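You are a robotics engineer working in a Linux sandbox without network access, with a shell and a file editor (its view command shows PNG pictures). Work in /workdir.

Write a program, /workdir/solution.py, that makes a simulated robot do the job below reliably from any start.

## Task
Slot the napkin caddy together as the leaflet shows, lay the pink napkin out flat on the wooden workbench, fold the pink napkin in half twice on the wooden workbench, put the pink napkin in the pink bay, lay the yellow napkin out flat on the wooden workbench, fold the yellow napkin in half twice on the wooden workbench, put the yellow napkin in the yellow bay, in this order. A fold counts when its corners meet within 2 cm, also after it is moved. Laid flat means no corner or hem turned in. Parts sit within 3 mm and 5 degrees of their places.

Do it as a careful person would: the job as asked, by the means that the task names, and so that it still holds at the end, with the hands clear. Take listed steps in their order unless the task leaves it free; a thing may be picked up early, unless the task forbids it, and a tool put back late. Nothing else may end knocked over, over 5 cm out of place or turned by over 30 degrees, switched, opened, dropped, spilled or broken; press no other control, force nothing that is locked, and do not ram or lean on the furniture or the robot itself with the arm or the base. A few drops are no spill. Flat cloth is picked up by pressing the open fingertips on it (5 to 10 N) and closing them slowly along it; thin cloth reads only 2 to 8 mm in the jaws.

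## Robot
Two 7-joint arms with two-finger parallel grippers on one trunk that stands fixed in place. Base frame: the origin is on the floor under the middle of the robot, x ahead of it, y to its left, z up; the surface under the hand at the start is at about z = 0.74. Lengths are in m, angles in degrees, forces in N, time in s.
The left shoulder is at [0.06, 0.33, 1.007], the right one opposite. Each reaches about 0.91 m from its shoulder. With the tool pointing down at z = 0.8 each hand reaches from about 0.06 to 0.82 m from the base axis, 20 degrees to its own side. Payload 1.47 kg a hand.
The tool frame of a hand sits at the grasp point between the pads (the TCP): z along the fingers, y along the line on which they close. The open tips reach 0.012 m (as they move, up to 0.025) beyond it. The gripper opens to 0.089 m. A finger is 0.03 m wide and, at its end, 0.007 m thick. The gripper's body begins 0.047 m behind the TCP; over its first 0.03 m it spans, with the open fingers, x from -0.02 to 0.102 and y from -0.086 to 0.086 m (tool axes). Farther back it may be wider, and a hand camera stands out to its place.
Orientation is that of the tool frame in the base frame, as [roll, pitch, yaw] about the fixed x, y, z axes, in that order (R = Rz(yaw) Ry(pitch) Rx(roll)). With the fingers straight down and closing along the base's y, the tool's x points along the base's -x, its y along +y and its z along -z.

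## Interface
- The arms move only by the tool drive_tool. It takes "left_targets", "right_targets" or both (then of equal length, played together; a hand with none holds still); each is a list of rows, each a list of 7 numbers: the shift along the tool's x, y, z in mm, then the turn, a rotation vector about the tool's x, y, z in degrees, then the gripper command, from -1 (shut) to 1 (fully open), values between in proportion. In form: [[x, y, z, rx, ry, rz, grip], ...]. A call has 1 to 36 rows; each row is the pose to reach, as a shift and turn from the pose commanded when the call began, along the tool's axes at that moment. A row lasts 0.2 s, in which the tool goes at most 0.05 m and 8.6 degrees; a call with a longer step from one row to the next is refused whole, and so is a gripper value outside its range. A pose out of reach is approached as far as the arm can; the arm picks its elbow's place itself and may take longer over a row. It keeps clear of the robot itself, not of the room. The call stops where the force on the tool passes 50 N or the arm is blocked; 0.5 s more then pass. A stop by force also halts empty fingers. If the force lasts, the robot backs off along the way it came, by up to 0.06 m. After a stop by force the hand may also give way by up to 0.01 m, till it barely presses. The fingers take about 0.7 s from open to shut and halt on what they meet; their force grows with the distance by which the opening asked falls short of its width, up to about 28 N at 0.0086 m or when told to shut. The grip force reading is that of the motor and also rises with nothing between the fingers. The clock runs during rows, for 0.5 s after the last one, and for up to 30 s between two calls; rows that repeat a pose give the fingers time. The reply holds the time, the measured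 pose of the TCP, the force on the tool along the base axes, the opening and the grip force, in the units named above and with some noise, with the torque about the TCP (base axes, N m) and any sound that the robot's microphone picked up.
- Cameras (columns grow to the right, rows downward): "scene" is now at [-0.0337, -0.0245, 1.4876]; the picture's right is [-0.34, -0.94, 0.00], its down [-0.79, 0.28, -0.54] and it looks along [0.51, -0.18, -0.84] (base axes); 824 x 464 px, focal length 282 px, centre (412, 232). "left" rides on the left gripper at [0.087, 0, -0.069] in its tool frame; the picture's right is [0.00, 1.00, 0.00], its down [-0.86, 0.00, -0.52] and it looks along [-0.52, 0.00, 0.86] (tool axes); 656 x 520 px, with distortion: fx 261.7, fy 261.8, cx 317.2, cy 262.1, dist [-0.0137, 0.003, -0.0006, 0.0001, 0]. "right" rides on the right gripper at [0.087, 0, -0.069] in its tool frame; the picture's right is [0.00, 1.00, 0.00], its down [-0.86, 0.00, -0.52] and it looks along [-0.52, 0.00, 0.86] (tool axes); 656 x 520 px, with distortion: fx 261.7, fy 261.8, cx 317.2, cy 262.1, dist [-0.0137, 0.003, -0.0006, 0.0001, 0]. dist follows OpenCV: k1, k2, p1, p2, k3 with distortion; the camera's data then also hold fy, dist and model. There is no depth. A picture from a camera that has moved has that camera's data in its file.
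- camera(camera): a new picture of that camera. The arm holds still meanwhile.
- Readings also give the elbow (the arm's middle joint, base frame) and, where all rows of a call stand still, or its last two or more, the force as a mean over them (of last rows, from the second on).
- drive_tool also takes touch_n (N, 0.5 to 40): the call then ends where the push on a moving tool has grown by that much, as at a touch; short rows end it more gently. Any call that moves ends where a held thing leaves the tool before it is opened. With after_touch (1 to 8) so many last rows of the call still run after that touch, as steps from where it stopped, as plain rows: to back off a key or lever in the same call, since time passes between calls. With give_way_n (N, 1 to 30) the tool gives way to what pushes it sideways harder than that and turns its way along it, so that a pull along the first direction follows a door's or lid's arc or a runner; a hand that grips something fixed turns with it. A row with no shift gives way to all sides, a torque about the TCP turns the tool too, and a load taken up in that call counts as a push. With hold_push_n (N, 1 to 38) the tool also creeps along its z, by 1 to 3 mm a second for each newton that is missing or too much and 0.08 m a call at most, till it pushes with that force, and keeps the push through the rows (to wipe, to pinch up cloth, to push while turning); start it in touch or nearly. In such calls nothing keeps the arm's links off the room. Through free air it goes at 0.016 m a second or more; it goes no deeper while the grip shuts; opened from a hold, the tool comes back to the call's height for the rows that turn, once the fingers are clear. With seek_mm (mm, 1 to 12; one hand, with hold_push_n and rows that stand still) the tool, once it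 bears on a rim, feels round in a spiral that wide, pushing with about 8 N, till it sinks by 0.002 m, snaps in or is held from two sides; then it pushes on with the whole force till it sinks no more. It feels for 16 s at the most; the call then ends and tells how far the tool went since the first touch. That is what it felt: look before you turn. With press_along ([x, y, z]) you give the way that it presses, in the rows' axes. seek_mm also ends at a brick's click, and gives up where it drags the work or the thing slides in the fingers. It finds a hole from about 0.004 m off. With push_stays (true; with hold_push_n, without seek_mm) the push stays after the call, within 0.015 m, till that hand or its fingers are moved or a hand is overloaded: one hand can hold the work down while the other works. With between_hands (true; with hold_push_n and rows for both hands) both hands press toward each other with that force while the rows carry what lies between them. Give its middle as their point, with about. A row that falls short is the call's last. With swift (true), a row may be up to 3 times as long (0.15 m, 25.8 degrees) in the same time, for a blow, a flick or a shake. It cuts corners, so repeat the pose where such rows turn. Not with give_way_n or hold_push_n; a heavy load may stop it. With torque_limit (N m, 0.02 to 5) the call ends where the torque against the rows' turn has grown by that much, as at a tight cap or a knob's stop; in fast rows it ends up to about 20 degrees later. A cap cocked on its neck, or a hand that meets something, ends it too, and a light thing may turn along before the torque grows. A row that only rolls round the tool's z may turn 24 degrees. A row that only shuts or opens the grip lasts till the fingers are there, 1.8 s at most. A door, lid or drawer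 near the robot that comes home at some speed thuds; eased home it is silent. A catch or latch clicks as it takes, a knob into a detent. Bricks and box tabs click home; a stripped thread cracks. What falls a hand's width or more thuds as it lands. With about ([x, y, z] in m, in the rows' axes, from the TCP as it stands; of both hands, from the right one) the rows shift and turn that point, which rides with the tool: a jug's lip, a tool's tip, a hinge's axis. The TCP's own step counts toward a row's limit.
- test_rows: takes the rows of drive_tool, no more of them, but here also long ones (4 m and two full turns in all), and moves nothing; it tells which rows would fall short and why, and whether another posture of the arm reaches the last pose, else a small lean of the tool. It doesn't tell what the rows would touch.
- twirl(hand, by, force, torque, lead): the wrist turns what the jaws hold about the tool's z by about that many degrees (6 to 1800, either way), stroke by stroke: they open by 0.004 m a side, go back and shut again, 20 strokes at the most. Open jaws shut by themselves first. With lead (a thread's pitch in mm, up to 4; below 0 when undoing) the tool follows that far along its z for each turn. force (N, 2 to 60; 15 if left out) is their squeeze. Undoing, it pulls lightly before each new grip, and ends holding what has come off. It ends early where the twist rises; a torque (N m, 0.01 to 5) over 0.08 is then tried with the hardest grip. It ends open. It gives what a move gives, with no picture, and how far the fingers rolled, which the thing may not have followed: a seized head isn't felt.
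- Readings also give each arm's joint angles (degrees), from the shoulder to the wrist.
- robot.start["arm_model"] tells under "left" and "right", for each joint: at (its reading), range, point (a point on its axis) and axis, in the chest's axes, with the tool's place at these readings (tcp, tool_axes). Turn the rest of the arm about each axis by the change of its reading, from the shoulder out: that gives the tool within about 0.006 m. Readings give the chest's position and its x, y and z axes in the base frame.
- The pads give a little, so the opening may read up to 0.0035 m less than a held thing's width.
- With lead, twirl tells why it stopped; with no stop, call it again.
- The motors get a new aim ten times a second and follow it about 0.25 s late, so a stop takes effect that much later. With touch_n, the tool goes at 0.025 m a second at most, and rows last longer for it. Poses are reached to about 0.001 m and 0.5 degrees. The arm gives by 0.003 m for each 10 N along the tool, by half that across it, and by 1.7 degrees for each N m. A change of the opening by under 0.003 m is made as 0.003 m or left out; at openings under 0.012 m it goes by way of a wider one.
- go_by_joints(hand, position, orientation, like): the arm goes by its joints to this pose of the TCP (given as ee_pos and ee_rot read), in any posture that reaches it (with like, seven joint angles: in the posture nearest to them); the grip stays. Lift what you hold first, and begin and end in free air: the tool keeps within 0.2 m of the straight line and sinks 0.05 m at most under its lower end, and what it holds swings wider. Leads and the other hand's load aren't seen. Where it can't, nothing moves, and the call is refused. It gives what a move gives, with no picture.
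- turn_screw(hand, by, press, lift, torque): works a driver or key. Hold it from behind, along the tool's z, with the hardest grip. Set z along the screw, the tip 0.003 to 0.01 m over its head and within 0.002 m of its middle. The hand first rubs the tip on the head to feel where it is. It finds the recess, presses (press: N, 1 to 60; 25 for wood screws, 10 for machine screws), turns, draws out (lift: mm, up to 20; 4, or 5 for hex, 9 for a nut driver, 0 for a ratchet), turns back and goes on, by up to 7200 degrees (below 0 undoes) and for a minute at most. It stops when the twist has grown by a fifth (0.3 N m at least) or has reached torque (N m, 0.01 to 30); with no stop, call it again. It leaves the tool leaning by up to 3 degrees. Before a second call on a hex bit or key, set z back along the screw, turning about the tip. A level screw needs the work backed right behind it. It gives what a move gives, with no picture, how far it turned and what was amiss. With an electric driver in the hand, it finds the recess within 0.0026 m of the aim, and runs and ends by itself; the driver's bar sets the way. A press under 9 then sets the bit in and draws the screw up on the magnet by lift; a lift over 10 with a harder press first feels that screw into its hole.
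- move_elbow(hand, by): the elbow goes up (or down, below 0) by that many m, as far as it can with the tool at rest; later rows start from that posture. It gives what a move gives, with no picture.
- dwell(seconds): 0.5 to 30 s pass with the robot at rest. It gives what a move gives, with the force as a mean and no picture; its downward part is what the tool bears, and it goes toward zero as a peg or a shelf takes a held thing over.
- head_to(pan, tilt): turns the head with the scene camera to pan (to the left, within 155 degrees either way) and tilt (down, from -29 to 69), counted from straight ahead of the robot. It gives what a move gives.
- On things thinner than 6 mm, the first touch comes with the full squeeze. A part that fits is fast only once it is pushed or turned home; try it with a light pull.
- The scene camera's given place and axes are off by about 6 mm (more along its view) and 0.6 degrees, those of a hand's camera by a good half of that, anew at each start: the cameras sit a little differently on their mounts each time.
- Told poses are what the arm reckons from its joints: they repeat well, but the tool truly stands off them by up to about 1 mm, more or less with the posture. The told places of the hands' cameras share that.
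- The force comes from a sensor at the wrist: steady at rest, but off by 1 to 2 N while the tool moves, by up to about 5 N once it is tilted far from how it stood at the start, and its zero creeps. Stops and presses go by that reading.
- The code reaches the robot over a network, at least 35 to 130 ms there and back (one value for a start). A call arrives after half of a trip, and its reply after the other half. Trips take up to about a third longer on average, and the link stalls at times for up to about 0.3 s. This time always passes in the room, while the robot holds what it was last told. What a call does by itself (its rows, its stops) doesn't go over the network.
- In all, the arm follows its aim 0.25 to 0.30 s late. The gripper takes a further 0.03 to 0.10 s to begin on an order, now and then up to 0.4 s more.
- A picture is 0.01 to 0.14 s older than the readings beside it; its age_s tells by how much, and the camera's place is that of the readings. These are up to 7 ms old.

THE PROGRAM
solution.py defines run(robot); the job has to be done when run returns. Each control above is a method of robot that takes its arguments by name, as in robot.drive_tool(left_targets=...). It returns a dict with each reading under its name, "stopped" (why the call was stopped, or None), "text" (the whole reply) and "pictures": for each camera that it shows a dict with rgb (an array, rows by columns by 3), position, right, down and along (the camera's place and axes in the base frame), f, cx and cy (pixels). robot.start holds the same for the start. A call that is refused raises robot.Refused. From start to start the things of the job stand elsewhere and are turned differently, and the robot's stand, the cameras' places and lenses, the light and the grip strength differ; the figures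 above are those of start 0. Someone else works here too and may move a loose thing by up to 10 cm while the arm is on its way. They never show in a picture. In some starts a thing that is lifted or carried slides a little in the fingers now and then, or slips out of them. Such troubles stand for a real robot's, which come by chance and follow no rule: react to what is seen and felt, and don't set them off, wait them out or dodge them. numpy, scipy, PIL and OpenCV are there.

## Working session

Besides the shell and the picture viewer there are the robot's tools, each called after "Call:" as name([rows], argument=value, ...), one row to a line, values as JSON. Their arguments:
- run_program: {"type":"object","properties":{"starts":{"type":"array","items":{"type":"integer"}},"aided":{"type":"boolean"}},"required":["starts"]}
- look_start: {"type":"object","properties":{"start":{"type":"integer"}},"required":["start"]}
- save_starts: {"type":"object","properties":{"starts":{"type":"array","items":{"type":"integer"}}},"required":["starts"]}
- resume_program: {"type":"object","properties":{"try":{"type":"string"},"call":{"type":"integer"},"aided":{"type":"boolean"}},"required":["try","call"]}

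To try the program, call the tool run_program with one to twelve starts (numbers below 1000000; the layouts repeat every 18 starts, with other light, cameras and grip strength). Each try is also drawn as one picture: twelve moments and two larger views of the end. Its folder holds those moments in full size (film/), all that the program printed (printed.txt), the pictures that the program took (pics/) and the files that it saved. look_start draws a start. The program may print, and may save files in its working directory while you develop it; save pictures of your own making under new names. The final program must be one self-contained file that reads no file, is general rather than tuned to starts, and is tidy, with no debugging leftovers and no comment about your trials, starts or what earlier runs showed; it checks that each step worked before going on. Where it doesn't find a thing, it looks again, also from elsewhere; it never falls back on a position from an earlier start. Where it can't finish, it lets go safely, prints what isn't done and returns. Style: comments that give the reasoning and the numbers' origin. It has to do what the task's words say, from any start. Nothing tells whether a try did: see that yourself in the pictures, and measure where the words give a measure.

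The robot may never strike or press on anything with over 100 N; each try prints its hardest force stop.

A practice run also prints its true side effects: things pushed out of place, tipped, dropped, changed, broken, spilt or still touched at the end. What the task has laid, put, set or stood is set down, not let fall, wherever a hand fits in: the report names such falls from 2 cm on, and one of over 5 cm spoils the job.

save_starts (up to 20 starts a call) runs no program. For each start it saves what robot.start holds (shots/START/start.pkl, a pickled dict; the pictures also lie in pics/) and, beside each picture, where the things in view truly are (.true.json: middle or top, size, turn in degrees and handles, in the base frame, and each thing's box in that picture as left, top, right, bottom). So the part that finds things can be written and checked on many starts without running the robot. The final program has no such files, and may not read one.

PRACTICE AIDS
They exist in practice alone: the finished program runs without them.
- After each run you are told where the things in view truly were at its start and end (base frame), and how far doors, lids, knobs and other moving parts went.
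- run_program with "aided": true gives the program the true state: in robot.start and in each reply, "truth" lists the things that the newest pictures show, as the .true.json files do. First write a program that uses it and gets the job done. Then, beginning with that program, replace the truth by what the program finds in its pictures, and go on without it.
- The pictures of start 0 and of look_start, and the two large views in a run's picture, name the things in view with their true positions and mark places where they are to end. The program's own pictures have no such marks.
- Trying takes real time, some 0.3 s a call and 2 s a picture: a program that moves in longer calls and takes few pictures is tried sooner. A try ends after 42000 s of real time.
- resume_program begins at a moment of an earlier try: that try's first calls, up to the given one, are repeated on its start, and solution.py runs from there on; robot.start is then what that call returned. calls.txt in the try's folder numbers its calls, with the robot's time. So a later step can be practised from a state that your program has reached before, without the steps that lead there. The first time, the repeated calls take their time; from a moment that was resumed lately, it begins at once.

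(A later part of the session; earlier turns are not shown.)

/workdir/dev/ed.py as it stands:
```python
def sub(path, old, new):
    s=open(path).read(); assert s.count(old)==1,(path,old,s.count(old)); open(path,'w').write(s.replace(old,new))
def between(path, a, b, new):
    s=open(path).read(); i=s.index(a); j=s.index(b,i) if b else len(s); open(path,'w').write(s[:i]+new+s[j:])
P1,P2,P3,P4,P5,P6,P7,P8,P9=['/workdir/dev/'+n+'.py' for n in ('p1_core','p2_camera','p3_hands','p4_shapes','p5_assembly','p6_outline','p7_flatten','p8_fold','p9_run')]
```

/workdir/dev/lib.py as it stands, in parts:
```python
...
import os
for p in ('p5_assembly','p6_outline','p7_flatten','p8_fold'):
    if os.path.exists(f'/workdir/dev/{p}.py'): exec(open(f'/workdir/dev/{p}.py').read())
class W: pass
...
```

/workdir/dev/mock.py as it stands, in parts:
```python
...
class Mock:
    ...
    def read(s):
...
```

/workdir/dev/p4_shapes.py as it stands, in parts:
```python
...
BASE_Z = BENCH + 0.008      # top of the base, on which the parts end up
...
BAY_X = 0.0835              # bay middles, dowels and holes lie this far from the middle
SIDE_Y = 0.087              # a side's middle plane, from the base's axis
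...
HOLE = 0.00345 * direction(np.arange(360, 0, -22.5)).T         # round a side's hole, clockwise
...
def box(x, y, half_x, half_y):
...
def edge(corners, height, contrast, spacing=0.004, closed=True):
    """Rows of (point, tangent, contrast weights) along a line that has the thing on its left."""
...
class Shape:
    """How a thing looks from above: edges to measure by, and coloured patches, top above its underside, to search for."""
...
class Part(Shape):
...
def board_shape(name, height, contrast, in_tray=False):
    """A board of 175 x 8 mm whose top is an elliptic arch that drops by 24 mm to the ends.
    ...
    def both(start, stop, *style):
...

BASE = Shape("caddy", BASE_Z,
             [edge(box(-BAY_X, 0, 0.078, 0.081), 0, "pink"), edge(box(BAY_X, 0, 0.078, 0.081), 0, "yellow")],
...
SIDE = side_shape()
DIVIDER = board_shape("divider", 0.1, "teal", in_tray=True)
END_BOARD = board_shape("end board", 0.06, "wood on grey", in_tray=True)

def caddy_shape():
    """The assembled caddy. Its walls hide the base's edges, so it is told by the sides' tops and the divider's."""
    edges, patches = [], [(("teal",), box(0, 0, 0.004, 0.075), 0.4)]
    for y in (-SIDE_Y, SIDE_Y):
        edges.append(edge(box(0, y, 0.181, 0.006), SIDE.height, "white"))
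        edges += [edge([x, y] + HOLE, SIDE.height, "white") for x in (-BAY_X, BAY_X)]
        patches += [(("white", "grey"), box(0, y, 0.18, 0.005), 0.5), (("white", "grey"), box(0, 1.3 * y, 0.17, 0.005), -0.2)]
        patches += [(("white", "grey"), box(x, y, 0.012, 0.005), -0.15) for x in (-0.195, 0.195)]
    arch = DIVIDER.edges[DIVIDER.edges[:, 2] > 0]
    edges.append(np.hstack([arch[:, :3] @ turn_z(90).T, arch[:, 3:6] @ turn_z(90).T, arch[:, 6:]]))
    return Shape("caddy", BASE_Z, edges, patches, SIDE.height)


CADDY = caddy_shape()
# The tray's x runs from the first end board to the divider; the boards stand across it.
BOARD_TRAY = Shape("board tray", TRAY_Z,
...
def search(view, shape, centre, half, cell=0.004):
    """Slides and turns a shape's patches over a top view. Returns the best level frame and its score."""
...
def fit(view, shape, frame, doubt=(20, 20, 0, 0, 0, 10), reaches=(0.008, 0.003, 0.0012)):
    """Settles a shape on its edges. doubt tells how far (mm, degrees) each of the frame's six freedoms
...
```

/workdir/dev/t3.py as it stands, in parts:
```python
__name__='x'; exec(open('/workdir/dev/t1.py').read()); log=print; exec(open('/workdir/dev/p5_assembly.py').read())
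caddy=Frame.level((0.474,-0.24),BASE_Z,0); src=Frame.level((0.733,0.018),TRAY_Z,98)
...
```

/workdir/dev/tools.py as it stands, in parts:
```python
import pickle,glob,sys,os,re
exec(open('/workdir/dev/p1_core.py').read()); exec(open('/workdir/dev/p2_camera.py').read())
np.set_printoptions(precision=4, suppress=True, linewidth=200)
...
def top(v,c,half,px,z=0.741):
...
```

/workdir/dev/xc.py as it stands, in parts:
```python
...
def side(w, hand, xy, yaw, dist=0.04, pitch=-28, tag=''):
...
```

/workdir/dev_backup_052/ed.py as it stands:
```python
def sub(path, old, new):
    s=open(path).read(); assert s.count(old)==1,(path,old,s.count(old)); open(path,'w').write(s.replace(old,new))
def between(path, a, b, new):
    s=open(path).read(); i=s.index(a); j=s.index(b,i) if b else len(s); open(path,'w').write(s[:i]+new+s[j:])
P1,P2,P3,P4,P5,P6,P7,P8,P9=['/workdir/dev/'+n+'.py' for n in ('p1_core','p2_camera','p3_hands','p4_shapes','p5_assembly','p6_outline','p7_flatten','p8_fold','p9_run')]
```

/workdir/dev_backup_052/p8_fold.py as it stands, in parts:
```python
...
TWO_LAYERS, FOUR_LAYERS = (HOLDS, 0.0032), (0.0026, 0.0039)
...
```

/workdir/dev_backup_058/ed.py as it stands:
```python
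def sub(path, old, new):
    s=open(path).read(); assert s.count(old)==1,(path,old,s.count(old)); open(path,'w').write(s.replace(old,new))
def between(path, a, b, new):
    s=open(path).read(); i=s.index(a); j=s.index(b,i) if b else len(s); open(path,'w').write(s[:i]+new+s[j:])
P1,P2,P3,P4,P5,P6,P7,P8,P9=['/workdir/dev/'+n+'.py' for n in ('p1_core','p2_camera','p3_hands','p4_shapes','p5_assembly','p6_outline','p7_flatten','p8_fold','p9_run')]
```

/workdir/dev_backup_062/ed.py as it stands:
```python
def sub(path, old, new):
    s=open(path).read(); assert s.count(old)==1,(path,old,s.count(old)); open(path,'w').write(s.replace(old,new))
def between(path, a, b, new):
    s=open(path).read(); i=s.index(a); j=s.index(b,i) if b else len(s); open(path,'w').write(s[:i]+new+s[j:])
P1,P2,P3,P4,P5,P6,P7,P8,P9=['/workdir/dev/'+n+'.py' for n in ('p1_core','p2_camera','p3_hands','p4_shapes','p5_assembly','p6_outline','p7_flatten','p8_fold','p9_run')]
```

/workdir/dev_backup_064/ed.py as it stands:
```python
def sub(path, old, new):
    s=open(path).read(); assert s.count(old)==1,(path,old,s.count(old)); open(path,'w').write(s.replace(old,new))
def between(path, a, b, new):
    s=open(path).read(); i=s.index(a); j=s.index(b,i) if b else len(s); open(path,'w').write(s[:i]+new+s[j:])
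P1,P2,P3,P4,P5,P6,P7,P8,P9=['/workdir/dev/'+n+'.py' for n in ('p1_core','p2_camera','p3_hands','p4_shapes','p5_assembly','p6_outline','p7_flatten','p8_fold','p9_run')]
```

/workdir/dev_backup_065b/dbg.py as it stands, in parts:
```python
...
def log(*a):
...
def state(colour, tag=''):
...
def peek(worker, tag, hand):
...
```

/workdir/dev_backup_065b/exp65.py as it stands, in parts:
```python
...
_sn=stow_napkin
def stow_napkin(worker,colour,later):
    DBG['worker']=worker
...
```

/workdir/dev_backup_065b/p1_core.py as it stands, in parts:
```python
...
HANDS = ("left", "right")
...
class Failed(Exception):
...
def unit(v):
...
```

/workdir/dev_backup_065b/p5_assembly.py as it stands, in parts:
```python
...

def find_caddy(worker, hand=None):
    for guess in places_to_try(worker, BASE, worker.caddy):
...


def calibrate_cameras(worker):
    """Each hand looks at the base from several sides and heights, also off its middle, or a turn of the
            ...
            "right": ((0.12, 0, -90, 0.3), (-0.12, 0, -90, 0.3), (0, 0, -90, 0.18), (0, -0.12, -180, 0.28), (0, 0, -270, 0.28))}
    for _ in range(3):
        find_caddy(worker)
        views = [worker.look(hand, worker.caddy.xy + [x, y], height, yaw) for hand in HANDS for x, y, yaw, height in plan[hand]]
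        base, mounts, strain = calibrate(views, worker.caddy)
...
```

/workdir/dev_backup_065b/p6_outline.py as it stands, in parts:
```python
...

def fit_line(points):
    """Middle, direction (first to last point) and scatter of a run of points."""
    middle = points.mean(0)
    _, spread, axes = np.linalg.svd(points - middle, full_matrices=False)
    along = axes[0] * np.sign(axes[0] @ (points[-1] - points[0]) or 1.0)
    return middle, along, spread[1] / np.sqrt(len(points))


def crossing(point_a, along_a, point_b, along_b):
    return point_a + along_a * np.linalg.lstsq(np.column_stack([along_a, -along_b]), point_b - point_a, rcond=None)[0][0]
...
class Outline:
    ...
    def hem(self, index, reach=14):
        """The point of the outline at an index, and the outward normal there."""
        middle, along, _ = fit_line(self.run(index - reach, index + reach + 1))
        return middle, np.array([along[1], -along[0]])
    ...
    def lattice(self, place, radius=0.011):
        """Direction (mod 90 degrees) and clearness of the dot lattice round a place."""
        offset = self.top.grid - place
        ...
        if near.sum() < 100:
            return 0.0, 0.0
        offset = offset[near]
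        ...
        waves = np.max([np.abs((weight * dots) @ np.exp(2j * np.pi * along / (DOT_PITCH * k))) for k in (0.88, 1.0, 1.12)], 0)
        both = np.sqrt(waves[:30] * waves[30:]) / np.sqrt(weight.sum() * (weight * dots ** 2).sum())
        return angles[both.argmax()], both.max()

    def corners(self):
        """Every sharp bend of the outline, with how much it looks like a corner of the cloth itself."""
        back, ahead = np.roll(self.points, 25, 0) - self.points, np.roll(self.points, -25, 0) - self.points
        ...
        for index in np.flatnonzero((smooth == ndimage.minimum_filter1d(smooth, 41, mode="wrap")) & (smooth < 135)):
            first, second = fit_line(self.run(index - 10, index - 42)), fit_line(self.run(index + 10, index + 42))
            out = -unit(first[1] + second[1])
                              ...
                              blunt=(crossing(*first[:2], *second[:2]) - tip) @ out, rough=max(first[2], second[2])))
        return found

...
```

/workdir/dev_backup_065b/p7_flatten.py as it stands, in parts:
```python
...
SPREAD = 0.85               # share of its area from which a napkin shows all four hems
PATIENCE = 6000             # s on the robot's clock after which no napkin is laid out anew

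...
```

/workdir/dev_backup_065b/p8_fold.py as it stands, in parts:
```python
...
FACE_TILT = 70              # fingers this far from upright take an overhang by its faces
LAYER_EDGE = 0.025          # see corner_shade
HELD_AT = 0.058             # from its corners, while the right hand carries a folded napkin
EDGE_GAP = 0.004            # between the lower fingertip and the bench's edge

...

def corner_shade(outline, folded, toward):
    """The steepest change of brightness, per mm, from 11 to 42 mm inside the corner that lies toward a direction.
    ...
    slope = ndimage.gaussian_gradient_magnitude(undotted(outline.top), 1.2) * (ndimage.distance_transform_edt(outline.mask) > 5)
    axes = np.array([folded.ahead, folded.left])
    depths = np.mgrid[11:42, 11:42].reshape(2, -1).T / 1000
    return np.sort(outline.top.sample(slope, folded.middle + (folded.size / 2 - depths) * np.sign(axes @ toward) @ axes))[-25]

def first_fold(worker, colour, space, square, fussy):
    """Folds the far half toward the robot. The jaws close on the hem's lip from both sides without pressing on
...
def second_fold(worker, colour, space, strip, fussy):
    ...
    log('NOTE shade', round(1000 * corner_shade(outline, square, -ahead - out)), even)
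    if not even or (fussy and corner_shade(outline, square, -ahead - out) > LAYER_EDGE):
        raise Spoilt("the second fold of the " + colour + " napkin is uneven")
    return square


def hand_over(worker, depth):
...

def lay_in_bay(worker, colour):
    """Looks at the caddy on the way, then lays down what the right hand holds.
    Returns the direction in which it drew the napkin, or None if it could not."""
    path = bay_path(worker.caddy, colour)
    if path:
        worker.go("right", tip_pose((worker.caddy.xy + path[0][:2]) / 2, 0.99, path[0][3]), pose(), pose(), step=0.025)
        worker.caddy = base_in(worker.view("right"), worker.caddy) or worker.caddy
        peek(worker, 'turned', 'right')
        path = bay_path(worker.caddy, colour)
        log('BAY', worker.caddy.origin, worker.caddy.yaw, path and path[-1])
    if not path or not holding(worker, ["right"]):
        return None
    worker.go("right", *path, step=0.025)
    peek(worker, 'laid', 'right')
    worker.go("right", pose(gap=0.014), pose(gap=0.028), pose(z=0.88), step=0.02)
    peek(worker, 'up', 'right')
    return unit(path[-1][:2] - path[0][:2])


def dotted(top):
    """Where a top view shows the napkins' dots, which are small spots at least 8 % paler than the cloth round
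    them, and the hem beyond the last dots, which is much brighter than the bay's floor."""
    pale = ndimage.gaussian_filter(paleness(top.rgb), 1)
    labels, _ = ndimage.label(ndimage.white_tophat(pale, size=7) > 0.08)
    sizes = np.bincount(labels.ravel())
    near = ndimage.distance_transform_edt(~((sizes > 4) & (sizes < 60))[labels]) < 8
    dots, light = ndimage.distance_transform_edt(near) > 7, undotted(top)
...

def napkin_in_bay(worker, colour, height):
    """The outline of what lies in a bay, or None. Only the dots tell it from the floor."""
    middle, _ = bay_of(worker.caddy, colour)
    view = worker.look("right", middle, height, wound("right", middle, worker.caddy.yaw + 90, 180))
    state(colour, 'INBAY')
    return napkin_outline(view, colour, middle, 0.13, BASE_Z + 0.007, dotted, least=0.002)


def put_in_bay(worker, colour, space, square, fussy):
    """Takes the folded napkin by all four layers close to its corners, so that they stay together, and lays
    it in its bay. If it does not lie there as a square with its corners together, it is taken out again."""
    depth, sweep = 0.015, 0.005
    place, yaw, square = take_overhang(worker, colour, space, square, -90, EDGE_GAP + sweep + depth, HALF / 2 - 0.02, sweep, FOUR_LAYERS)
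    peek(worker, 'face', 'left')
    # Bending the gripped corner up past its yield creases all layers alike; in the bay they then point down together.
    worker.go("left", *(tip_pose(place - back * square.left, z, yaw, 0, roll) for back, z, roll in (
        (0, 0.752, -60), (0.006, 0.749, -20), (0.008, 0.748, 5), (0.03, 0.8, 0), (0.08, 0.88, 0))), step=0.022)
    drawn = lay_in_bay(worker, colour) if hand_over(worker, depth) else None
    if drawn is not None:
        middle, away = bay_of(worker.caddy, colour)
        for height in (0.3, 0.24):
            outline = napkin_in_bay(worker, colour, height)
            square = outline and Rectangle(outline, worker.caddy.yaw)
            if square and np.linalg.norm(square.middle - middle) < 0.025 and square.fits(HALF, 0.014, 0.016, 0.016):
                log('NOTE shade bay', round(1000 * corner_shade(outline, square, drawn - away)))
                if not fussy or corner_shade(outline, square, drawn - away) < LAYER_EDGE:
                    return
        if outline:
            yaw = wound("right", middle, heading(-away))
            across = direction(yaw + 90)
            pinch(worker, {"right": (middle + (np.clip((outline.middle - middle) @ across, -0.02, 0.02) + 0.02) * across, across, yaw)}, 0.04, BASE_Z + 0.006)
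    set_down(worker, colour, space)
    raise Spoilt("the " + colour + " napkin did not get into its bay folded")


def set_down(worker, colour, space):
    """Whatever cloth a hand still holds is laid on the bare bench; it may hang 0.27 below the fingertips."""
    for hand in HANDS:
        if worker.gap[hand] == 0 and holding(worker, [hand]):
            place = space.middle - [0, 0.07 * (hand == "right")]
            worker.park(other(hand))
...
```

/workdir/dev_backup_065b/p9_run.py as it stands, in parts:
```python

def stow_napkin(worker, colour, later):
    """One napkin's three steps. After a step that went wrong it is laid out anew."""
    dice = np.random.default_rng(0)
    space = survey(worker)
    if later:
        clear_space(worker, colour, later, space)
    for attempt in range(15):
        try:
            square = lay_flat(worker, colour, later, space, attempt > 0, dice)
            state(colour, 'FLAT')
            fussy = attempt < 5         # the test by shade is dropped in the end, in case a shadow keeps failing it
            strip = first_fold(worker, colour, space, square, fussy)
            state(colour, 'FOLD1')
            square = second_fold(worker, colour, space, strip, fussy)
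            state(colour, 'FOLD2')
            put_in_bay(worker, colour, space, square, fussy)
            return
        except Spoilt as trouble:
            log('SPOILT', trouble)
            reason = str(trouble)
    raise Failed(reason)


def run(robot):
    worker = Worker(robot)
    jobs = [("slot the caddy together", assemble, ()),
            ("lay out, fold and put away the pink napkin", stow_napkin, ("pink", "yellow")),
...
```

```bash
cd /workdir && cp -r dev dev_backup_066 && cat > /tmp/e1.py <<'EOF'
exec(open('/workdir/dev/ed.py').read())
sub(P4,'''END_BOARD = board_shape("end board", 0.06, "wood on grey", in_tray=True)

def caddy_shape():
    """The assembled caddy. Its walls hide the base's edges, so it is told by the sides' tops and the divider's."""
    edges, patches = [], [(("teal",), box(0, 0, 0.004, 0.075), 0.4)]
    for y in (-SIDE_Y, SIDE_Y):
        edges.append(edge(box(0, y, 0.181, 0.006), SIDE.height, "white"))
        edges += [edge([x, y] + HOLE, SIDE.height, "white") for x in (-BAY_X, BAY_X)]
        patches += [(("white", "grey"), box(0, y, 0.18, 0.005), 0.5), (("white", "grey"), box(0, 1.3 * y, 0.17, 0.005), -0.2)]
        patches += [(("white", "grey"), box(x, y, 0.012, 0.005), -0.15) for x in (-0.195, 0.195)]
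    arch = DIVIDER.edges[DIVIDER.edges[:, 2] > 0]
    edges.append(np.hstack([arch[:, :3] @ turn_z(90).T, arch[:, 3:6] @ turn_z(90).T, arch[:, 6:]]))
    return Shape("caddy", BASE_Z, edges, patches, SIDE.height)


CADDY = caddy_shape()
''','''END_BOARD = board_shape("end board", 0.06, "wood on grey", in_tray=True)
CADDY = caddy_shape(SIDE, DIVIDER)
''')
sub(P4,'''BASE = Shape("caddy", BASE_Z,''','''def caddy_shape(side, divider):
    """The assembled caddy. Its walls hide the base's edges, so it is measured by the sides' tops and the divider's."""
    walls = [edge(box(0, y, side.length / 2, side.thickness / 2), side.height, "white") for y in (-SIDE_Y, SIDE_Y)]
    holes = [edge([x, y] + HOLE, side.height, "white") for x in (-BAY_X, BAY_X) for y in (-SIDE_Y, SIDE_Y)]
    arch = divider.edges[divider.edges[:, 2] > 0]
    across = np.hstack([arch[:, :3] @ turn_z(90).T, arch[:, 3:6] @ turn_z(90).T, arch[:, 6:]])
    return Shape("caddy", BASE_Z, [*walls, *holes, across], [])


BASE = Shape("caddy", BASE_Z,''')
between(P5,'def find_caddy(','def calibrate_cameras','''def caddy_at(view, guess):
    """The assembled caddy if this picture shows it close to the guess, else None."""
    frame, points = fit(view, CADDY, guess)
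    # The holes tell whether it is shifted along its length. Of the 64 points on their rims,
    # a hand with a napkin in it leaves over 20 in view; chance matches 16 at most.
    x, y = np.abs(points[:, :2]).T
    return frame if len(points) > 150 and (np.hypot(x - BAY_X, y - SIDE_Y) < 0.004).sum() > 19 else None


def caddy_in(view, guess):
    """The assembled caddy, searched for by its bays' colours if it isn't at the guess, or None."""
    return caddy_at(view, guess) or caddy_at(view, search(view, BASE, guess.xy, 0.32)[0])


def find_caddy(worker, seen_in):
    """Notes where the caddy stands now; seen_in is base_in while it is being built, and caddy_in afterwards."""
    for guess in places_to_try(worker, BASE, worker.caddy):
        found = seen_in(from_above(worker, guess, 0.3), guess)
        if found is not None:
            worker.caddy = found
            return
    raise Failed("the caddy was not found")


''')
sub(P5,'''    for _ in range(3):
        find_caddy(worker)
''','''    for _ in range(3):
        find_caddy(worker, base_in)
''')
sub(P5,'''        find_caddy(worker)
    raise''','''        find_caddy(worker, base_in)
    raise''')
sub(P7,'find_caddy(worker)','find_caddy(worker, caddy_in)')
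sub(P7,'PATIENCE = 6000 ','PATIENCE = 5000 ')
sub(P8,'LAYER_EDGE = 0.025          # see corner_shade\nHELD_AT = 0.058 ','LAYER_EDGE = 0.03           # see corner_shade\nPROPPED = 0.0145            # a top corner this high above the lowest leaves no room for a miss sideways within 2 cm\nHELD_AT = 0.046 ')
sub(P8,'''def first_fold(''','''def open_corner(folded, toward):
    """A Rectangle's corner that lies toward a direction, and the outward normals of the two sides that meet there."""
    axes = np.array([folded.ahead, folded.left])
    outward = np.sign(axes @ toward)[:, None] * axes
    return folded.middle + folded.size / 2 @ outward, outward


def top_height(views, places, floor):
    """The height above a floor of the highest 10 square mm among places, a grid of 1 mm whose outer 8 mm are
    only a margin. The pictures' fine detail is laid over each other on ever higher planes, and each spot lies
    where they agree best. 0.0004 is the grain's power, which keeps blank spots from counting."""
    logs = [np.log(view.rgb.astype(np.float32) + 4) for view in views]
    details = [cv2.GaussianBlur(image, (0, 0), 0.7) - cv2.GaussianBlur(image, (0, 0), 3) for image in logs]
    heights, agreement = np.arange(-2, 33) / 1000, []
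    for height in heights:
        points = np.dstack([places, np.full(places.shape[:2], floor + 0.001 + height)])
        maps = np.array([cv2.remap(detail, view.project(points).astype(np.float32), None, cv2.INTER_LINEAR)
                         for detail, view in zip(details, views)])
        power, scatter = (cv2.GaussianBlur(image.sum(2), (0, 0), 2) for image in ((maps ** 2).mean(0), maps.var(0)))
        agreement.append(((power - 1.5 * scatter) / (power + 0.0004))[8:-8, 8:-8])
    return np.sort(heights[np.argmax(agreement, 0)] * (np.max(agreement, 0) > 0.75), None)[-10]


def corner_height(worker, folded, toward, floor, hand, height, yaw, pitch):
    """How high the layers stand within 20 mm of a corner, which no single picture from above shows."""
    corner, outward = open_corner(folded, toward)
    views = [worker.look(hand, corner - 0.008 * outward.sum(0) + k * height * folded.left, height, yaw, pitch) for k in (-0.23, 0, 0.23)]
    return top_height(views, corner - np.moveaxis(np.mgrid[-7:28, -7:28], 0, -1) / 1000 @ outward, floor)


def first_fold(''')
between(P8,"    axes = np.array([folded.ahead, folded.left])\n    depths","\n\n\ndef open_corner",'''    corner, outward = open_corner(folded, toward)
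    return np.sort(outline.top.sample(slope, corner - np.mgrid[11:42, 11:42].reshape(2, -1).T / 1000 @ outward))[-25]''')
# open_corner goes before its first user
s=open(P8).read(); i=s.index('def open_corner'); j=s.index('def top_height'); oc=s[i:j]; s=s[:i]+s[j:]; k=s.index('def corner_shade'); open(P8,'w').write(s[:k]+oc+s[k:])
sub(P8,'''    if not even or (fussy and corner_shade(outline, square, -ahead - out) > LAYER_EDGE):
        raise Spoilt("the second fold of the " + colour + " napkin is uneven")
''','''    if not even or (fussy and corner_shade(outline, square, -ahead - out) > LAYER_EDGE):
        raise Spoilt("the second fold of the " + colour + " napkin is uneven")
    if fussy and corner_height(worker, square, -ahead - out, BENCH, "left", 0.175, 90, 22) > PROPPED:
        raise Spoilt("the corners of the folded " + colour + " napkin stand apart")
''')
between(P8,'def lay_in_bay','def dotted','''def lay_in_bay(worker, colour):
    """Looks at the caddy on the way, then lays down what the right hand holds.
    Returns the direction in which it drew the napkin, or None if it could not."""
    path = bay_path(worker.caddy, colour)
    if not path:
        return None
    worker.go("right", tip_pose((worker.caddy.xy + path[0][:2]) / 2, 0.99, path[0][3]), pose(), pose(), step=0.025)
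    # If the caddy was moved, or the napkin hides too much of it, the free hand looks.
    found = caddy_at(worker.view("right"), worker.caddy) or caddy_in(from_above(worker, worker.caddy, 0.34, "left"), worker.caddy)
    worker.park("left")
    worker.caddy = found or worker.caddy
    path = found and bay_path(found, colour)
    log('BAY', worker.caddy.origin, worker.caddy.yaw, path and path[-1])
    if not path or not holding(worker, ["right"]):
        return None
    if "right" in worker.parked:
        worker.travel({"right": path[0]})
    if worker.go("right", *path, step=0.025) and holding(worker, ["right"]):
        return None
    peek(worker, 'laid', 'right')
    worker.go("right", pose(gap=0.014), pose(gap=0.028), pose(z=0.88), step=0.02)
    peek(worker, 'up', 'right')
    return unit(path[-1][:2] - path[0][:2])


''')
between(P8,'def napkin_in_bay',None,'''def napkin_in_bay(worker, colour, height):
    """The outline of what lies in a bay, or None. Only the dots tell it from the floor."""
    middle, _ = bay_of(worker.caddy, colour)
    view = worker.look("right", middle, height, wound("right", middle, worker.caddy.yaw + 90, 180))
    worker.caddy = caddy_in(view, worker.caddy) or worker.caddy
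    state(colour, 'INBAY')
    return napkin_outline(view, colour, bay_of(worker.caddy, colour)[0], 0.13, BASE_Z + 0.007, dotted, least=0.002)


def lies_in_bay(worker, colour, drawn, fussy):
    """True if a napkin that was drawn into its bay in a direction lies there as a square with its corners together."""
    for height in (0.3, BAY_LOOK):
        outline = napkin_in_bay(worker, colour, height)
        middle, away = bay_of(worker.caddy, colour)
        square = outline and Rectangle(outline, worker.caddy.yaw)
        if square and np.linalg.norm(square.middle - middle) < 0.025 and square.fits(HALF, 0.014, 0.016, 0.016):
            if not fussy:
                return True
            if corner_shade(outline, square, drawn - away) < LAYER_EDGE:
                # Carried, the layers have slid a little further apart sideways, which leaves 1 mm less in height.
                return corner_height(worker, square, drawn - away, BASE_Z, "right", BAY_LOOK, worker.aim["right"][3], 13) < PROPPED - 0.001
    return False


def take_out(worker, colour):
    """The right hand pinches up whatever lies in a napkin's bay, with its fingers clear of the walls."""
    outline = napkin_in_bay(worker, colour, 0.3)
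    if outline:
        middle, away = bay_of(worker.caddy, colour)
        yaw = wound("right", middle, heading(-away))
        across = direction(yaw + 90)
        aside = np.clip((outline.middle - middle) @ across, -0.02, 0.02) + 0.02
        pinch(worker, {"right": (middle + aside * across, across, yaw)}, 0.04, BASE_Z + 0.006)


def loaded(worker):
    return [hand for hand in HANDS if worker.gap[hand] == 0 and holding(worker, [hand])]


def set_down(worker, colour, space):
    """Whatever cloth a hand still holds is laid on the bare bench; it may hang 0.27 below the fingertips."""
    for hand in loaded(worker):
        place = space.middle - [0, 0.07 * (hand == "right")]
        worker.park(other(hand))
        worker.parked.discard(hand)
        worker.go(hand, pose(z=1.1), pose(place - [0.04, 0], 1.08, CAMERAS_OUTWARD[hand], 0, 0), pose(place + [0.04, 0], 0.785), step=0.03)
        worker.last_seen[colour] = place
        let_go(worker, [hand])


def put_in_bay(worker, colour, space, square, fussy):
    """Takes the folded napkin by all four layers close to its corners, so that they stay together, and lays
    it in its bay. If it does not lie there as it should, it is taken out again."""
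    depth, sweep = 0.015, 0.005
    find_caddy(worker, caddy_in)
    place, yaw, square = take_overhang(worker, colour, space, square, -90, EDGE_GAP + sweep + depth, HALF / 2 - 0.02, sweep, FOUR_LAYERS)
    peek(worker, 'face', 'left')
    # Bending the gripped corner up past its yield creases all layers alike; in the bay they then point down together.
    worker.go("left", *(tip_pose(place - back * square.left, z, yaw, 0, roll) for back, z, roll in (
        (0, 0.752, -60), (0.006, 0.749, -20), (0.008, 0.748, 5), (0.03, 0.8, 0), (0.08, 0.88, 0))), step=0.022)
    drawn = lay_in_bay(worker, colour) if hand_over(worker, depth) else None
    if drawn is not None and lies_in_bay(worker, colour, drawn, fussy):
        return
    if not loaded(worker):
        take_out(worker, colour)
    set_down(worker, colour, space)
    raise Spoilt("the " + colour + " napkin did not get into its bay folded")
''')
sub(P8,'EDGE_GAP = 0.004 ','BAY_LOOK = 0.24             # the camera\'s least height over a bay: the fingertips then clear the divider by 0.03\nEDGE_GAP = 0.004 ')
sub(P9,'''            reason = str(trouble)
''','''            reason = str(trouble)
            find_caddy(worker, caddy_in)
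''')
sub(P9,"# the test by shade is dropped in the end, in case a shadow keeps failing it","# the finer tests are dropped in the end, in case the light keeps failing them")
EOF
python3 /tmp/e1.py && sed -n 1,70p dev/p8_fold.py; cat dev/t1.py; cat dev/dbg.py; grep -c . runs/065_start192/log.txt; ls runs/065_start192 | head -20
```

```text
HALF = NAPKIN / 2
# The way of a hem that is folded over: angle about the fold, share of the full radius, share of the hand's
# turn. It keeps inside the circle, since a taut flap would drag the lower half along.
ARC = ((10, 1, 0.05), (30, 0.97, 0.15), (55, 0.93, 0.3), (90, 0.85, 0.55), (120, 0.85, 0.8), (145, 0.9, 1), (160, 0.93, 1))
FACE_TILT = 70              # fingers this far from upright take an overhang by its faces
LAYER_EDGE = 0.03           # see corner_shade
PROPPED = 0.0145            # a top corner this high above the lowest leaves no room for a miss sideways within 2 cm
HELD_AT = 0.046             # from its corners, while the right hand carries a folded napkin
BAY_LOOK = 0.24             # the camera's least height over a bay: the fingertips then clear the divider by 0.03
EDGE_GAP = 0.004            # between the lower fingertip and the bench's edge


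def fold_path(axis, radius, out, yaw, rolls, miss, drop):
    """Takes fingertips from one side of a fold's axis to the other. They end above the mirror place, shifted by miss."""
    path = [tip_pose(axis + radius * k * np.cos(np.radians(angle)) * out + miss * angle / 180, CLOTH_Z + radius * k * np.sin(np.radians(angle)),
                     yaw, 0, rolls[0] + share * (rolls[1] - rolls[0])) for angle, k, share in ARC]
    return path + [tip_pose(axis - radius * out + miss, CLOTH_Z + drop, yaw, 0, rolls[1])]


def undotted(top):
    """The logarithm of a top view's brightness, with the dots wiped out."""
    light = ndimage.gaussian_filter(np.log(top.rgb.sum(2) + 1.0), 0.5)
    return ndimage.grey_opening(light, footprint=cv2.getStructuringElement(cv2.MORPH_ELLIPSE, (7, 7)))


def open_corner(folded, toward):
    """A Rectangle's corner that lies toward a direction, and the outward normals of the two sides that meet there."""
    axes = np.array([folded.ahead, folded.left])
    outward = np.sign(axes @ toward)[:, None] * axes
    return folded.middle + folded.size / 2 @ outward, outward


def corner_shade(outline, folded, toward):
    """The steepest change of brightness, per mm, from 11 to 42 mm inside the corner that lies toward a direction.
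    Smooth cloth stays under 2 %; the edge of a layer that falls short or is turned up makes 3 to 6 %."""
    slope = ndimage.gaussian_gradient_magnitude(undotted(outline.top), 1.2) * (ndimage.distance_transform_edt(outline.mask) > 5)
    corner, outward = open_corner(folded, toward)
    return np.sort(outline.top.sample(slope, corner - np.mgrid[11:42, 11:42].reshape(2, -1).T / 1000 @ outward))[-25]


def top_height(views, places, floor):
    """The height above a floor of the highest 10 square mm among places, a grid of 1 mm whose outer 8 mm are
    only a margin. The pictures' fine detail is laid over each other on ever higher planes, and each spot lies
    where they agree best. 0.0004 is the grain's power, which keeps blank spots from counting."""
    logs = [np.log(view.rgb.astype(np.float32) + 4) for view in views]
    details = [cv2.GaussianBlur(image, (0, 0), 0.7) - cv2.GaussianBlur(image, (0, 0), 3) for image in logs]
    heights, agreement = np.arange(-2, 33) / 1000, []
    for height in heights:
        points = np.dstack([places, np.full(places.shape[:2], floor + 0.001 + height)])
        maps = np.array([cv2.remap(detail, view.project(points).astype(np.float32), None, cv2.INTER_LINEAR)
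                         for detail, view in zip(details, views)])
        power, scatter = (cv2.GaussianBlur(image.sum(2), (0, 0), 2) for image in ((maps ** 2).mean(0), maps.var(0)))
        agreement.append(((power - 1.5 * scatter) / (power + 0.0004))[8:-8, 8:-8])
    return np.sort(heights[np.argmax(agreement, 0)] * (np.max(agreement, 0) > 0.75), None)[-10]


def corner_height(worker, folded, toward, floor, hand, height, yaw, pitch):
    """How high the layers stand within 20 mm of a corner, which no single picture from above shows."""
    corner, outward = open_corner(folded, toward)
    views = [worker.look(hand, corner - 0.008 * outward.sum(0) + k * height * folded.left, height, yaw, pitch) for k in (-0.23, 0, 0.23)]
    return top_height(views, corner - np.moveaxis(np.mgrid[-7:28, -7:28], 0, -1) / 1000 @ outward, floor)


def first_fold(worker, colour, space, square, fussy):
    """Folds the far half toward the robot. The jaws close on the hem's lip from both sides without pressing on
    the bench, and carrying it over bends the lip back straight; a pinch would leave a crease that props
    the corners apart. Returns the strip's Rectangle."""
    ahead, left, crease = square.ahead, square.left, HALF - LIP
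exec(open('/workdir/dev/tools.py').read())
for p in ('p3_hands','p4_shapes','p4b_stray'): exec(open(f'/workdir/dev/{p}.py').read())
import time
def draw(v,shape,fr,pts):
    im=cv2.resize(v.rgb,None,fx=2,fy=2)
    for P,c in ((shape.edges[:,:3],(255,0,0)),(pts,(0,255,0))):
        for u in v.project(fr.out(P)): cv2.circle(im,tuple((u*2+0.5).round().astype(int).tolist()),1,c,-1)
    return im
if __name__=='__main__':
  for r in ['010_start11','010_start12','010_start20']:
    D=lambda n:load(f'runs/{r}/v{n:03d}.png')
    t=time.time(); sv=D(1)['view']
    for sh in (BASE,SIDE,BOARD_TRAY):
        b,s=search(sv,sh,(0.55,-0.2),np.array([0.4,0.75]),0.005); print(r,sh.name,b.origin,b.yaw,s,time.time()-t)
        if sh is BASE: base=b
    vs=[D(n)['view'] for n in (3,4,5,6,8,9,10,11)]
    base,m=calibrate(vs,base); print(base.origin,base.yaw,m,time.time()-t)
    for v in vs:
        f,p=fit(v,BASE,base); print('  ',v.camera,(base.into(f.origin)*1000).round(2),round(f.yaw-base.yaw,3),len(p),np.std(misses(v,f,edge_hits(v,BASE,f,0.001))).round(2))
    pickle.dump((base.origin,base.yaw,m),open(f'runs/{r}/cal.pk','wb'))

# ---- development only ----
import pickle, time, json
np.set_printoptions(precision=4, suppress=True, linewidth=200)
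_LOG = open('log.txt', 'a')
_T0 = time.time()
DBG = {'n': 0, 'truth': None, 'sim': 0, 'calls': 0, 'all': {}}
def log(*a):
    print('[%5.0f %6.1f c%d]' % (time.time() - _T0, DBG['sim'], DBG['calls']), *a, file=_LOG); _LOG.flush()
def TR(name):
    return (TRS(name) or [None])[0]
def TRS(name):
    return DBG['all'].get(name, [])
def _note(tr):
    DBG['truth'] = tr
    for n in {t['name'] for t in tr or []}: DBG['all'][n] = [t for t in tr if t['name'] == n]
class Spy:
    def __init__(s, r):
        s._r = r; s.start = r.start; s.Refused = r.Refused; _note(r.start.get('truth')); s.last = r.start
    def __getattr__(s, name):
        f = getattr(s._r, name)
        def g(**kw):
            if name == 'camera' and DBG['sim'] > DBG.get('limit', 1e9): raise Failed('dev time limit')
            out = f(**kw); DBG['calls'] += 1
            if 'truth' in out: _note(out['truth'])
            if 'time_s' in out: DBG['sim'] = out['time_s']; s.last = out
            if name == 'camera':
                DBG['n'] += 1
                p = dict(out['pictures'][kw['camera']]); rgb = p.pop('rgb')
                nm = 'v%03d' % DBG['n']
                cv2.imwrite(nm + '.png', rgb[:, :, ::-1])
                pickle.dump({'cam': p, 'name': kw['camera'], 'truth': out.get('truth'), 'state': {k: v for k, v in s.last.items() if k not in ('pictures', 'truth', 'text')}}, open(nm + '.pkl', 'wb'))
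                log('   pic', nm, kw['camera'])
            elif name in ('drive_tool', 'go_by_joints'):
                hs = [h for h in HANDS if h + '_targets' in kw or kw.get('hand') == h]
                log('  ', {k: v for k, v in kw.items() if 'targets' not in k} or '', *['%s%s%s F%s o%.4f j7=%.0f' % (h[0], out[h + '_ee_pos'], out[h + '_ee_rot'], out.get(h + '_mean force', out[h + '_contact_force']), out[h + '_opening'], out[h + '_joint angles'][6]) for h in hs], out['stopped'] or '', *[l for l in out['text'].split('\n') if ':' not in l or 'sound' in l or 'short' in l])
            return out
        return g
def state(colour, tag=''):
    T = TR(colour + ' napkin'); fresh = any(t['name'] == colour + ' napkin' for t in DBG['truth'] or [])
    if T:
        c = np.array(T['own_corners']); d = [int(1000 * np.linalg.norm(c[i] - c[j])) for i, j in ((0, 1), (1, 2), (2, 3), (3, 0), (0, 2), (1, 3))]
        if tag == 'FLAT':
            far = np.argsort(-c[:, 0]); o = sorted(far[:2], key=lambda i: -c[i, 1]) + sorted(far[2:], key=lambda i: -c[i, 1])
            DBG['order'] = [o[3], o[1], o[0], o[2]]; DBG['colour'] = colour
        log('STATE', tag, 'open', T['lies_open'], 'top', T['top_z'], 'd', d, c.tolist(), '' if fresh else 'STALE')
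def peek(worker, tag, hand):
    if DBG['truth'] is None: return
    for cam in (hand, 'scene', other(hand)):
        worker.picture(cam)
        T = [t for t in DBG['truth'] or [] if t['name'] == DBG['colour'] + ' napkin']
        if T: break
    else: return log('TP', tag, 'unseen')
    c = np.array(T[0]['own_corners'])[DBG['order']]; f = lambda v: ','.join('%d' % round(x * 1000) for x in v)
    d = worker.tool(hand).into(c); sp = max(np.linalg.norm(a - b) for a in c for b in c)
    log('TP', tag, 'v%d' % DBG['n'], hand, 'D', f(d[0]), 'BAC', *[f(x - d[0]) for x in d[1:]], 'sp %.0f' % (sp * 1000))
_run = run
def run(robot):
    DBG['salt'] = int(abs(robot.start['left_ee_pos'][0]) * 1e4 + robot.start['pictures']['scene']['rgb'][::7, ::7].sum())
    _run(Spy(robot))
1772
calls.txt
film
film.png
log.txt
pics
printed.txt
solution.py
v001.pkl
v001.png
v002.pkl
v002.png
v003.pkl
v003.png
v004.pkl
v004.png
v005.pkl
v005.png
v006.pkl
v006.png
v007.pkl
```

```bash
cd /workdir && cat > /tmp/e2.py <<'EOF'
exec(open('/workdir/dev/ed.py').read())
between(P6,'def fit_line','def crossing','''def fit_line(points):
    """Middle and direction (first to last point) of a run of points."""
    middle = points.mean(0)
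    along = np.linalg.svd(points - middle, full_matrices=False)[2][0]
    return middle, along * np.sign(along @ (points[-1] - points[0]) or 1.0)


''')
sub(P6,'middle, along, _ = fit_line','middle, along = fit_line')
sub(P6,'"""Direction (mod 90 degrees) and clearness of the dot lattice round a place."""','"""Direction (mod 90 degrees) of the dot lattice round a place."""')
sub(P6,'return 0.0, 0.0','return 0.0')
sub(P6,'''        both = np.sqrt(waves[:30] * waves[30:]) / np.sqrt(weight.sum() * (weight * dots ** 2).sum())
        return angles[both.argmax()], both.max()''','''        return angles[(waves[:30] * waves[30:]).argmax()]''')
between(P6,'            first, second = fit_line(self.run(index - 10','        return found','''            legs = [fit_line(self.run(index + way * 10, index + way * 42))[1] for way in (-1, 1)]
            out = -unit(legs[0] + legs[1])
            index = (index + int((self.run(index - 12, index + 13) @ out).argmax()) - 12) % len(self.points)
            tip = self.points[index]
            rows = self.lattice(tip - 0.024 * out)
            found.append(dict(index=index, tip=tip, out=out, angle=np.degrees(np.arccos(np.clip(legs[0] @ legs[1], -1, 1))),
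                              skew=[abs(wrap(heading(leg) - rows - 45, 90)) for leg in legs]))
''')
sub(P6,'"""Every sharp bend of the outline, with how much it looks like a corner of the cloth itself."""','"""Every sharp bend of the outline, with its angle and how far each leg runs askew to the cloth\'s hems."""')
between(P9,'def stow_napkin','def run','''def stow_napkin(worker, colour, later):
    """One napkin's three steps; later is the other's colour while that still lies on the bench.
    After a step that went wrong the napkin is laid out anew."""
    dice = np.random.default_rng(0)
    space = survey(worker)
    if later:
        clear_space(worker, colour, later, space)
    for attempt in range(15):
        try:
            square = lay_flat(worker, colour, later, space, attempt > 0, dice)
            state(colour, 'FLAT')
            # The finer tests of the corners are dropped in the end, in case the light keeps failing them.
            fussy = attempt < 5 and worker.reading["time_s"] < 0.7 * PATIENCE
            strip = first_fold(worker, colour, space, square, fussy)
            state(colour, 'FOLD1')
            square = second_fold(worker, colour, space, strip, fussy)
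            state(colour, 'FOLD2')
            put_in_bay(worker, colour, space, square, fussy)
            return
        except Spoilt as trouble:
            print("Starting this napkin over: %s." % trouble)
            find_caddy(worker, caddy_in)
    raise Failed("the " + colour + " napkin kept coming out wrong")


''')
EOF
python3 /tmp/e2.py
cat > dev/st5.py <<'EOF'
exec(open('/workdir/dev/st2.py').read())
rng=np.random.default_rng(1)
def small(p,k):
    pic=dict(p[0]); rgb=cv2.resize(cv2.GaussianBlur(pic['rgb'],(0,0),0.6),None,fx=k,fy=k,interpolation=cv2.INTER_AREA)
    kx=rgb.shape[1]/pic['rgb'].shape[1]; ky=rgb.shape[0]/pic['rgb'].shape[0]
    pic['rgb']=np.clip(rgb+rng.normal(0,1.5,rgb.shape),0,255).astype(np.uint8)
    pic['f']*=kx; pic['fy']*=ky; pic['cx']=(pic['cx']+.5)*kx-.5; pic['cy']=(pic['cy']+.5)*ky-.5
    return View(pic,p[1],p[2])
for where in ('bench','bay'):
  sel=[s for s in S if s['where']==where and s['top']<30]; sel.sort(key=lambda s:-s['sp']); o=[]
  for s in sel:
    f=W(); f.ahead,f.left=s['axes']; f.middle=s['middle']; f.size=s['size']
    corner,outward=open_corner(f,s['sg']@s['axes']); P=corner-np.moveaxis(np.mgrid[-7:28,-7:28],0,-1)/1000@outward
    o.append('%2.0f/%2.0f:%2.0f,%2.0f'%(s['sp'],s['top'],1000*top_height(s['views'][1:4],P,s['floor']),1000*top_height([small(p,0.72) for p in s['pics'][1:4]],P,s['floor'])))
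  print(where,'  '.join(o))
EOF
python3 dev/st5.py; grep -n -A6 "TP lifted" runs/065_start192/log.txt | head -40 | cut -c1-170; head -5 runs/065_start192/calls.txt; ls runs/065_start192/pics | wc -l; cat runs/065_start192/printed.txt
```

```text
bench 24/20:17,17  23/21:18,18  21/ 7: 8, 8  20/19:16,16  19/18:14,14  16/18: 9,10  15/ 6: 8, 8  15/12: 9, 9  14/11: 7, 7  14/17:16,16  14/15:13,13  14/11:10,10  13/11: 9, 9  13/ 8: 7, 8  13/ 5:14,14  12/ 9: 8, 9  12/14: 9, 9  11/ 5: 9, 9  11/10:10,10  11/ 6: 7, 7  11/ 5:13,13  10/ 5: 8, 8  10/ 5: 7, 7  10/ 6: 8, 8  10/ 7: 9, 9  10/ 9: 9, 9   9/ 3:10,10   8/ 4: 8, 9   8/ 5:12,12   8/ 3: 8, 8   8/ 5:11,12   6/ 5: 7, 7   6/ 5: 7, 7   6/ 2: 4, 5   5/ 6:10,10
bay 54/ 6: 7, 8  20/15:15,14  20/17:16,16  19/14:10,11  18/12:11,11  17/14:11,12  17/14: 7,10  15/12:11,11  15/ 7:11,12  14/ 6: 9, 9  14/ 2: 6, 6  14/10: 8, 8  13/13:12,12  13/ 5: 7, 7  13/11: 8, 8  12/ 7: 6, 6  11/11:11,11  11/ 5: 4, 4  11/ 4: 5, 5  11/ 3: 8, 9  11/ 4: 4, 5  10/ 6: 6, 7   9/ 7: 7, 7   9/ 3: 5, 5   9/ 8: 8, 8   9/ 6: 9,10   7/ 4: 5, 6
505:[ 3094  709.3 c405] TP lifted v58 left D -18,-1,19 BAC 0,1,-12 -1,1,-7 4,2,-2 sp 12
506-[ 3129  713.1 c406]     l[0.4213, 0.0722, 0.9928][-179.7, 45.4, 90.0] F[1.1, -0.6, 1.6] o0.0030 j7=74 
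507-[ 3178  718.0 c407]    {'hand': 'right', 'position': [0.42, -0.03555992052357224, 1.0205060966544097], 'orientation': [180.0, 45.0, -90.0], 'like': [np.float64(39.279
508-[ 3192  719.3 c408]     r[0.4196, -0.0352, 1.0206][-179.7, 45.0, -90.0] F[-0.33, -0.31, 0.01] o0.0699 j7=93 
509-[ 3205  720.7 c409]     r[0.4201, 0.0129, 0.9726][179.9, 44.9, -90.1] F[-0.3, -0.5, 0.3] o0.0699 j7=83 
510-[ 3207  720.7 c410]    pic v059 right
511-[ 3207  720.7 c410] TP around v59 right D -36,0,8 BAC -13,-1,3 -9,-1,2 -3,-2,7 sp 13
--
799:[ 5130 1116.5 c629] TP lifted v92 left D -12,-1,11 BAC -7,1,-1 -5,1,-2 -5,2,-4 sp 7
800-[ 5186 1121.2 c630]     l[0.42, 0.0705, 0.9931][180.0, 44.8, 90.0] F[1.3, -0.9, 1.6] o0.0030 j7=75 
801-[ 5233 1126.0 c631]    {'hand': 'right', 'position': [0.42, -0.04404520189781082, 1.0120208152801713], 'orientation': [180.0, 45.0, -90.0], 'like': [np.float64(38.460
802-[ 5246 1127.3 c632]     r[0.4198, -0.0439, 1.0121][-179.8, 45.1, -90.0] F[-0.1, -0.5, -0.1] o0.0703 j7=91 
803-[ 5261 1128.7 c633]     r[0.4207, 0.0036, 0.964][-179.9, 45.1, -89.9] F[-0.5, -0.2, 0.3] o0.0703 j7=81 
804-[ 5264 1128.7 c634]    pic v093 right
805-[ 5264 1128.7 c634] TP around v93 right D -56,2,14 BAC -2,-1,-5 -3,-1,-3 -4,-2,-3 sp 5
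--
1199:[ 8292 1671.3 c934] TP lifted v131 left D -21,-1,10 BAC -1,1,2 0,1,-1 6,2,-2 sp 8
1200-[ 8383 1675.2 c935]     l[0.4202, 0.0717, 0.9935][180.0, 45.0, 90.0] F[1.1, -1.2, 1.7] o0.0034 j7=75 
1201-[ 8511 1680.1 c936]    {'hand': 'right', 'position': [0.42, -0.03555992052357224, 1.0205060966544097], 'orientation': [180.0, 45.0, -90.0], 'like': [np.float64(39.27
1202-[ 8543 1681.3 c937]     r[0.4198, -0.0358, 1.0206][-179.7, 45.0, -89.8] F[-0.25, -0.2, -0.18] o0.0703 j7=92 
1203-[ 8585 1682.9 c938]     r[0.4205, 0.0123, 0.972][-179.7, 45.0, -89.8] F[-0.2, 0.1, -0.3] o0.0703 j7=82 
1204-[ 8589 1682.9 c939]    pic v132 right
1205-[ 8589 1682.9 c939] TP around v132 right D -44,1,5 BAC 1,-1,1 -2,-1,2 -4,-2,9 sp 10
--
1496:[11672 2085.2 c1159] TP lifted v164 left D -17,-1,10 BAC -2,1,-1 -2,2,-3 4,2,-3 sp 6
1497-[11728 2089.0 c1160]     l[0.4211, 0.0722, 0.9933][180.0, 45.2, 90.1] F[1.5, -1.5, 2.5] o0.0030 j7=75 
1498-[11801 2093.9 c1161]    {'hand': 'right', 'position': [0.42, -0.04404520189781082, 1.0120208152801713], 'orientation': [180.0, 45.0, -90.0], 'like': [np.float64(38.4
1499-[11817 2095.1 c1162]     r[0.4203, -0.0442, 1.0123][179.8, 44.9, -90.3] F[0.0, -0.5, -0.1] o0.0699 j7=92 
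1500-[11839 2096.6 c1163]     r[0.4196, 0.0043, 0.9636][-179.7, 45.1, -89.7] F[-0.5, 0.0, -0.3] o0.0699 j7=81 
1501-[11842 2096.6 c1164]    pic v165 right
1502-[11842 2096.6 c1164] TP around v165 right D -58,-1,8 BAC -2,-1,1 -4,-1,1 -4,-2,7 sp 8
1 2.1 s go_by_joints
2 8.2 s go_by_joints
3 9.5 s drive_tool
4 9.6 s camera
5 12.9 s go_by_joints
382
Not done: lay out, fold and put away the yellow napkin (dev time limit).
```

```bash
cd /workdir && cat > dev/final.py <<'EOF'
import ast, builtins, re, sys
HEAD = '''"""Slots the napkin caddy together, then lays out, folds and puts away the pink and the yellow napkin.

Everything is located in the hand cameras' pictures, which are calibrated on the caddy's base first.
Each step is checked by eye or by touch and done again if it went wrong. Lengths are in m, angles in degrees.
"""
'''
PARTS = [("p1_core", None), ("p2_camera", "Pictures"), ("p3_hands", "Reach and travel"), ("p4_shapes", "The rigid things, and how they are measured"),
         ("p4b_stray", None), ("p5_assembly", "Slotting the caddy together"), ("p6_outline", "Seeing cloth"),
         ("p7_flatten", "Laying a napkin out flat"), ("p8_fold", "Folding a napkin and putting it away"), ("p9_run", "The job")]
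text = HEAD
for name, title in PARTS:
    s = open(f"/workdir/dev/{name}.py").read()
    s = "".join(l for l in s.splitlines(True) if not re.match(r"\s+(log|state|peek)\(", l))
    if title:
        s = "\n\n# ---- " + title + " " + "-" * (100 - len(title)) + "\n" + ("\n" if s.lstrip("\n").startswith(("def ", "class ")) else "") + "\n" + s.lstrip("\n")
    text += s
text = re.sub(r"\nHANDS = ", "\n# ---- Moving the arms " + "-" * 85 + "\n\nHANDS = ", text, 1)
open("/workdir/solution.py", "w").write(text)
tree = ast.parse(text); compile(text, "solution.py", "exec")
top = set(dir(builtins))
for n in tree.body:
    if isinstance(n, (ast.FunctionDef, ast.ClassDef)): top.add(n.name)
    elif isinstance(n, (ast.Import, ast.ImportFrom)): top |= {(a.asname or a.name).split(".")[0] for a in n.names}
    else: top |= {x.id for x in ast.walk(n) if isinstance(x, ast.Name) and isinstance(x.ctx, ast.Store)}
loads = {x.id for x in ast.walk(tree) if isinstance(x, ast.Name) and isinstance(x.ctx, ast.Load)}
attrs = {x.attr for x in ast.walk(tree) if isinstance(x, ast.Attribute) and isinstance(x.ctx, ast.Load)}
print("unused top:", sorted(top - set(dir(builtins)) - loads))
print("unused attrs:", sorted({x.attr for x in ast.walk(tree) if isinstance(x, ast.Attribute) and isinstance(x.ctx, ast.Store)} - attrs))
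funcs = [n for n in tree.body if isinstance(n, ast.FunctionDef)] + [m for n in tree.body if isinstance(n, ast.ClassDef) for m in n.body if isinstance(m, ast.FunctionDef)]
print("unused methods:", [m.name for n in tree.body if isinstance(n, ast.ClassDef) for m in n.body if isinstance(m, ast.FunctionDef) and m.name not in attrs and m.name != "__init__"])
for f in funcs:
    st = {x.id for x in ast.walk(f) if isinstance(x, ast.Name) and isinstance(x.ctx, ast.Store)} | {x.arg for x in ast.walk(f) if isinstance(x, ast.arg)}
    st |= {x.name for x in ast.walk(f) if isinstance(x, (ast.FunctionDef, ast.ExceptHandler)) and x is not f and x.name}
    ld = {x.id for x in ast.walk(f) if isinstance(x, ast.Name) and isinstance(x.ctx, ast.Load)}
    if ld - st - top: print("UNDEFINED", f.name, ld - st - top)
    if st - ld - {"_", "self"}: print("unused", f.name, st - ld - {"_", "self"})
    sh = (st & top) - set(dir(builtins))
    if sh: print("shadows", f.name, sh)
L = text.split("\n"); print(len(L), "lines; over 140:", [i + 1 for i, l in enumerate(L) if len(l) > 140])
print([ (i+1,l.strip()[:60]) for i,l in enumerate(L) if re.search(r"\b(DBG|TRS?|truth|log\(')", l)])
EOF
python3 dev/final.py
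```

```text
unused top: []
unused attrs: []
unused methods: ['rest', 'on_plane']
shadows __init__ {'run'}
shadows rectangle {'run'}
2200 lines; over 140: [626, 797, 1431, 1845]
[(325, 'TRAVEL_Z = 0.93             # a board in the hand then clear'), (393, 'def travel(self, goals, height=TRAVEL_Z):'), (422, 'TRAY_Z = BENCH + 0.006      # floors of the trays'), (462, 'super().__init__(name, TRAY_Z, edges, patches, top)'), (515, 'BOARD_TRAY = Shape("board tray", TRAY_Z,'), (831, 'if all(reachable(hand, pose(q, z, *q[3:]), 0.04) for q in po'), (908, 'if not part.held() or not part.bring(goal, 0 if shape is SID'), (981, 'if all(reachable(hand, pose(q, z, *q[3:]), 0.02) for z in (q'), (991, 'if part.held() and part.bring(pose(goal, TRAVEL_Z, *goal[3:]'), (995, 'worker.go(hand, pose(z=max(TRAVEL_Z, worker.aim[hand][2])))'), (1060, 'if part.held() and part.bring(part.pose_for(meeting), TRAVEL'), (1066, 'part.bring(backed(giver, tool, 30, 0), TRAVEL_Z)'), (1719, 'worker.go(hand, pose(z=TRAVEL_Z))')]/workdir/dev/final.py:18: DeprecationWarning: 'count' is passed as positional argument
  text = re.sub(r"\nHANDS = ", "\n# ---- Moving the arms " + "-" * 85 + "\n\nHANDS = ", text, 1)
```

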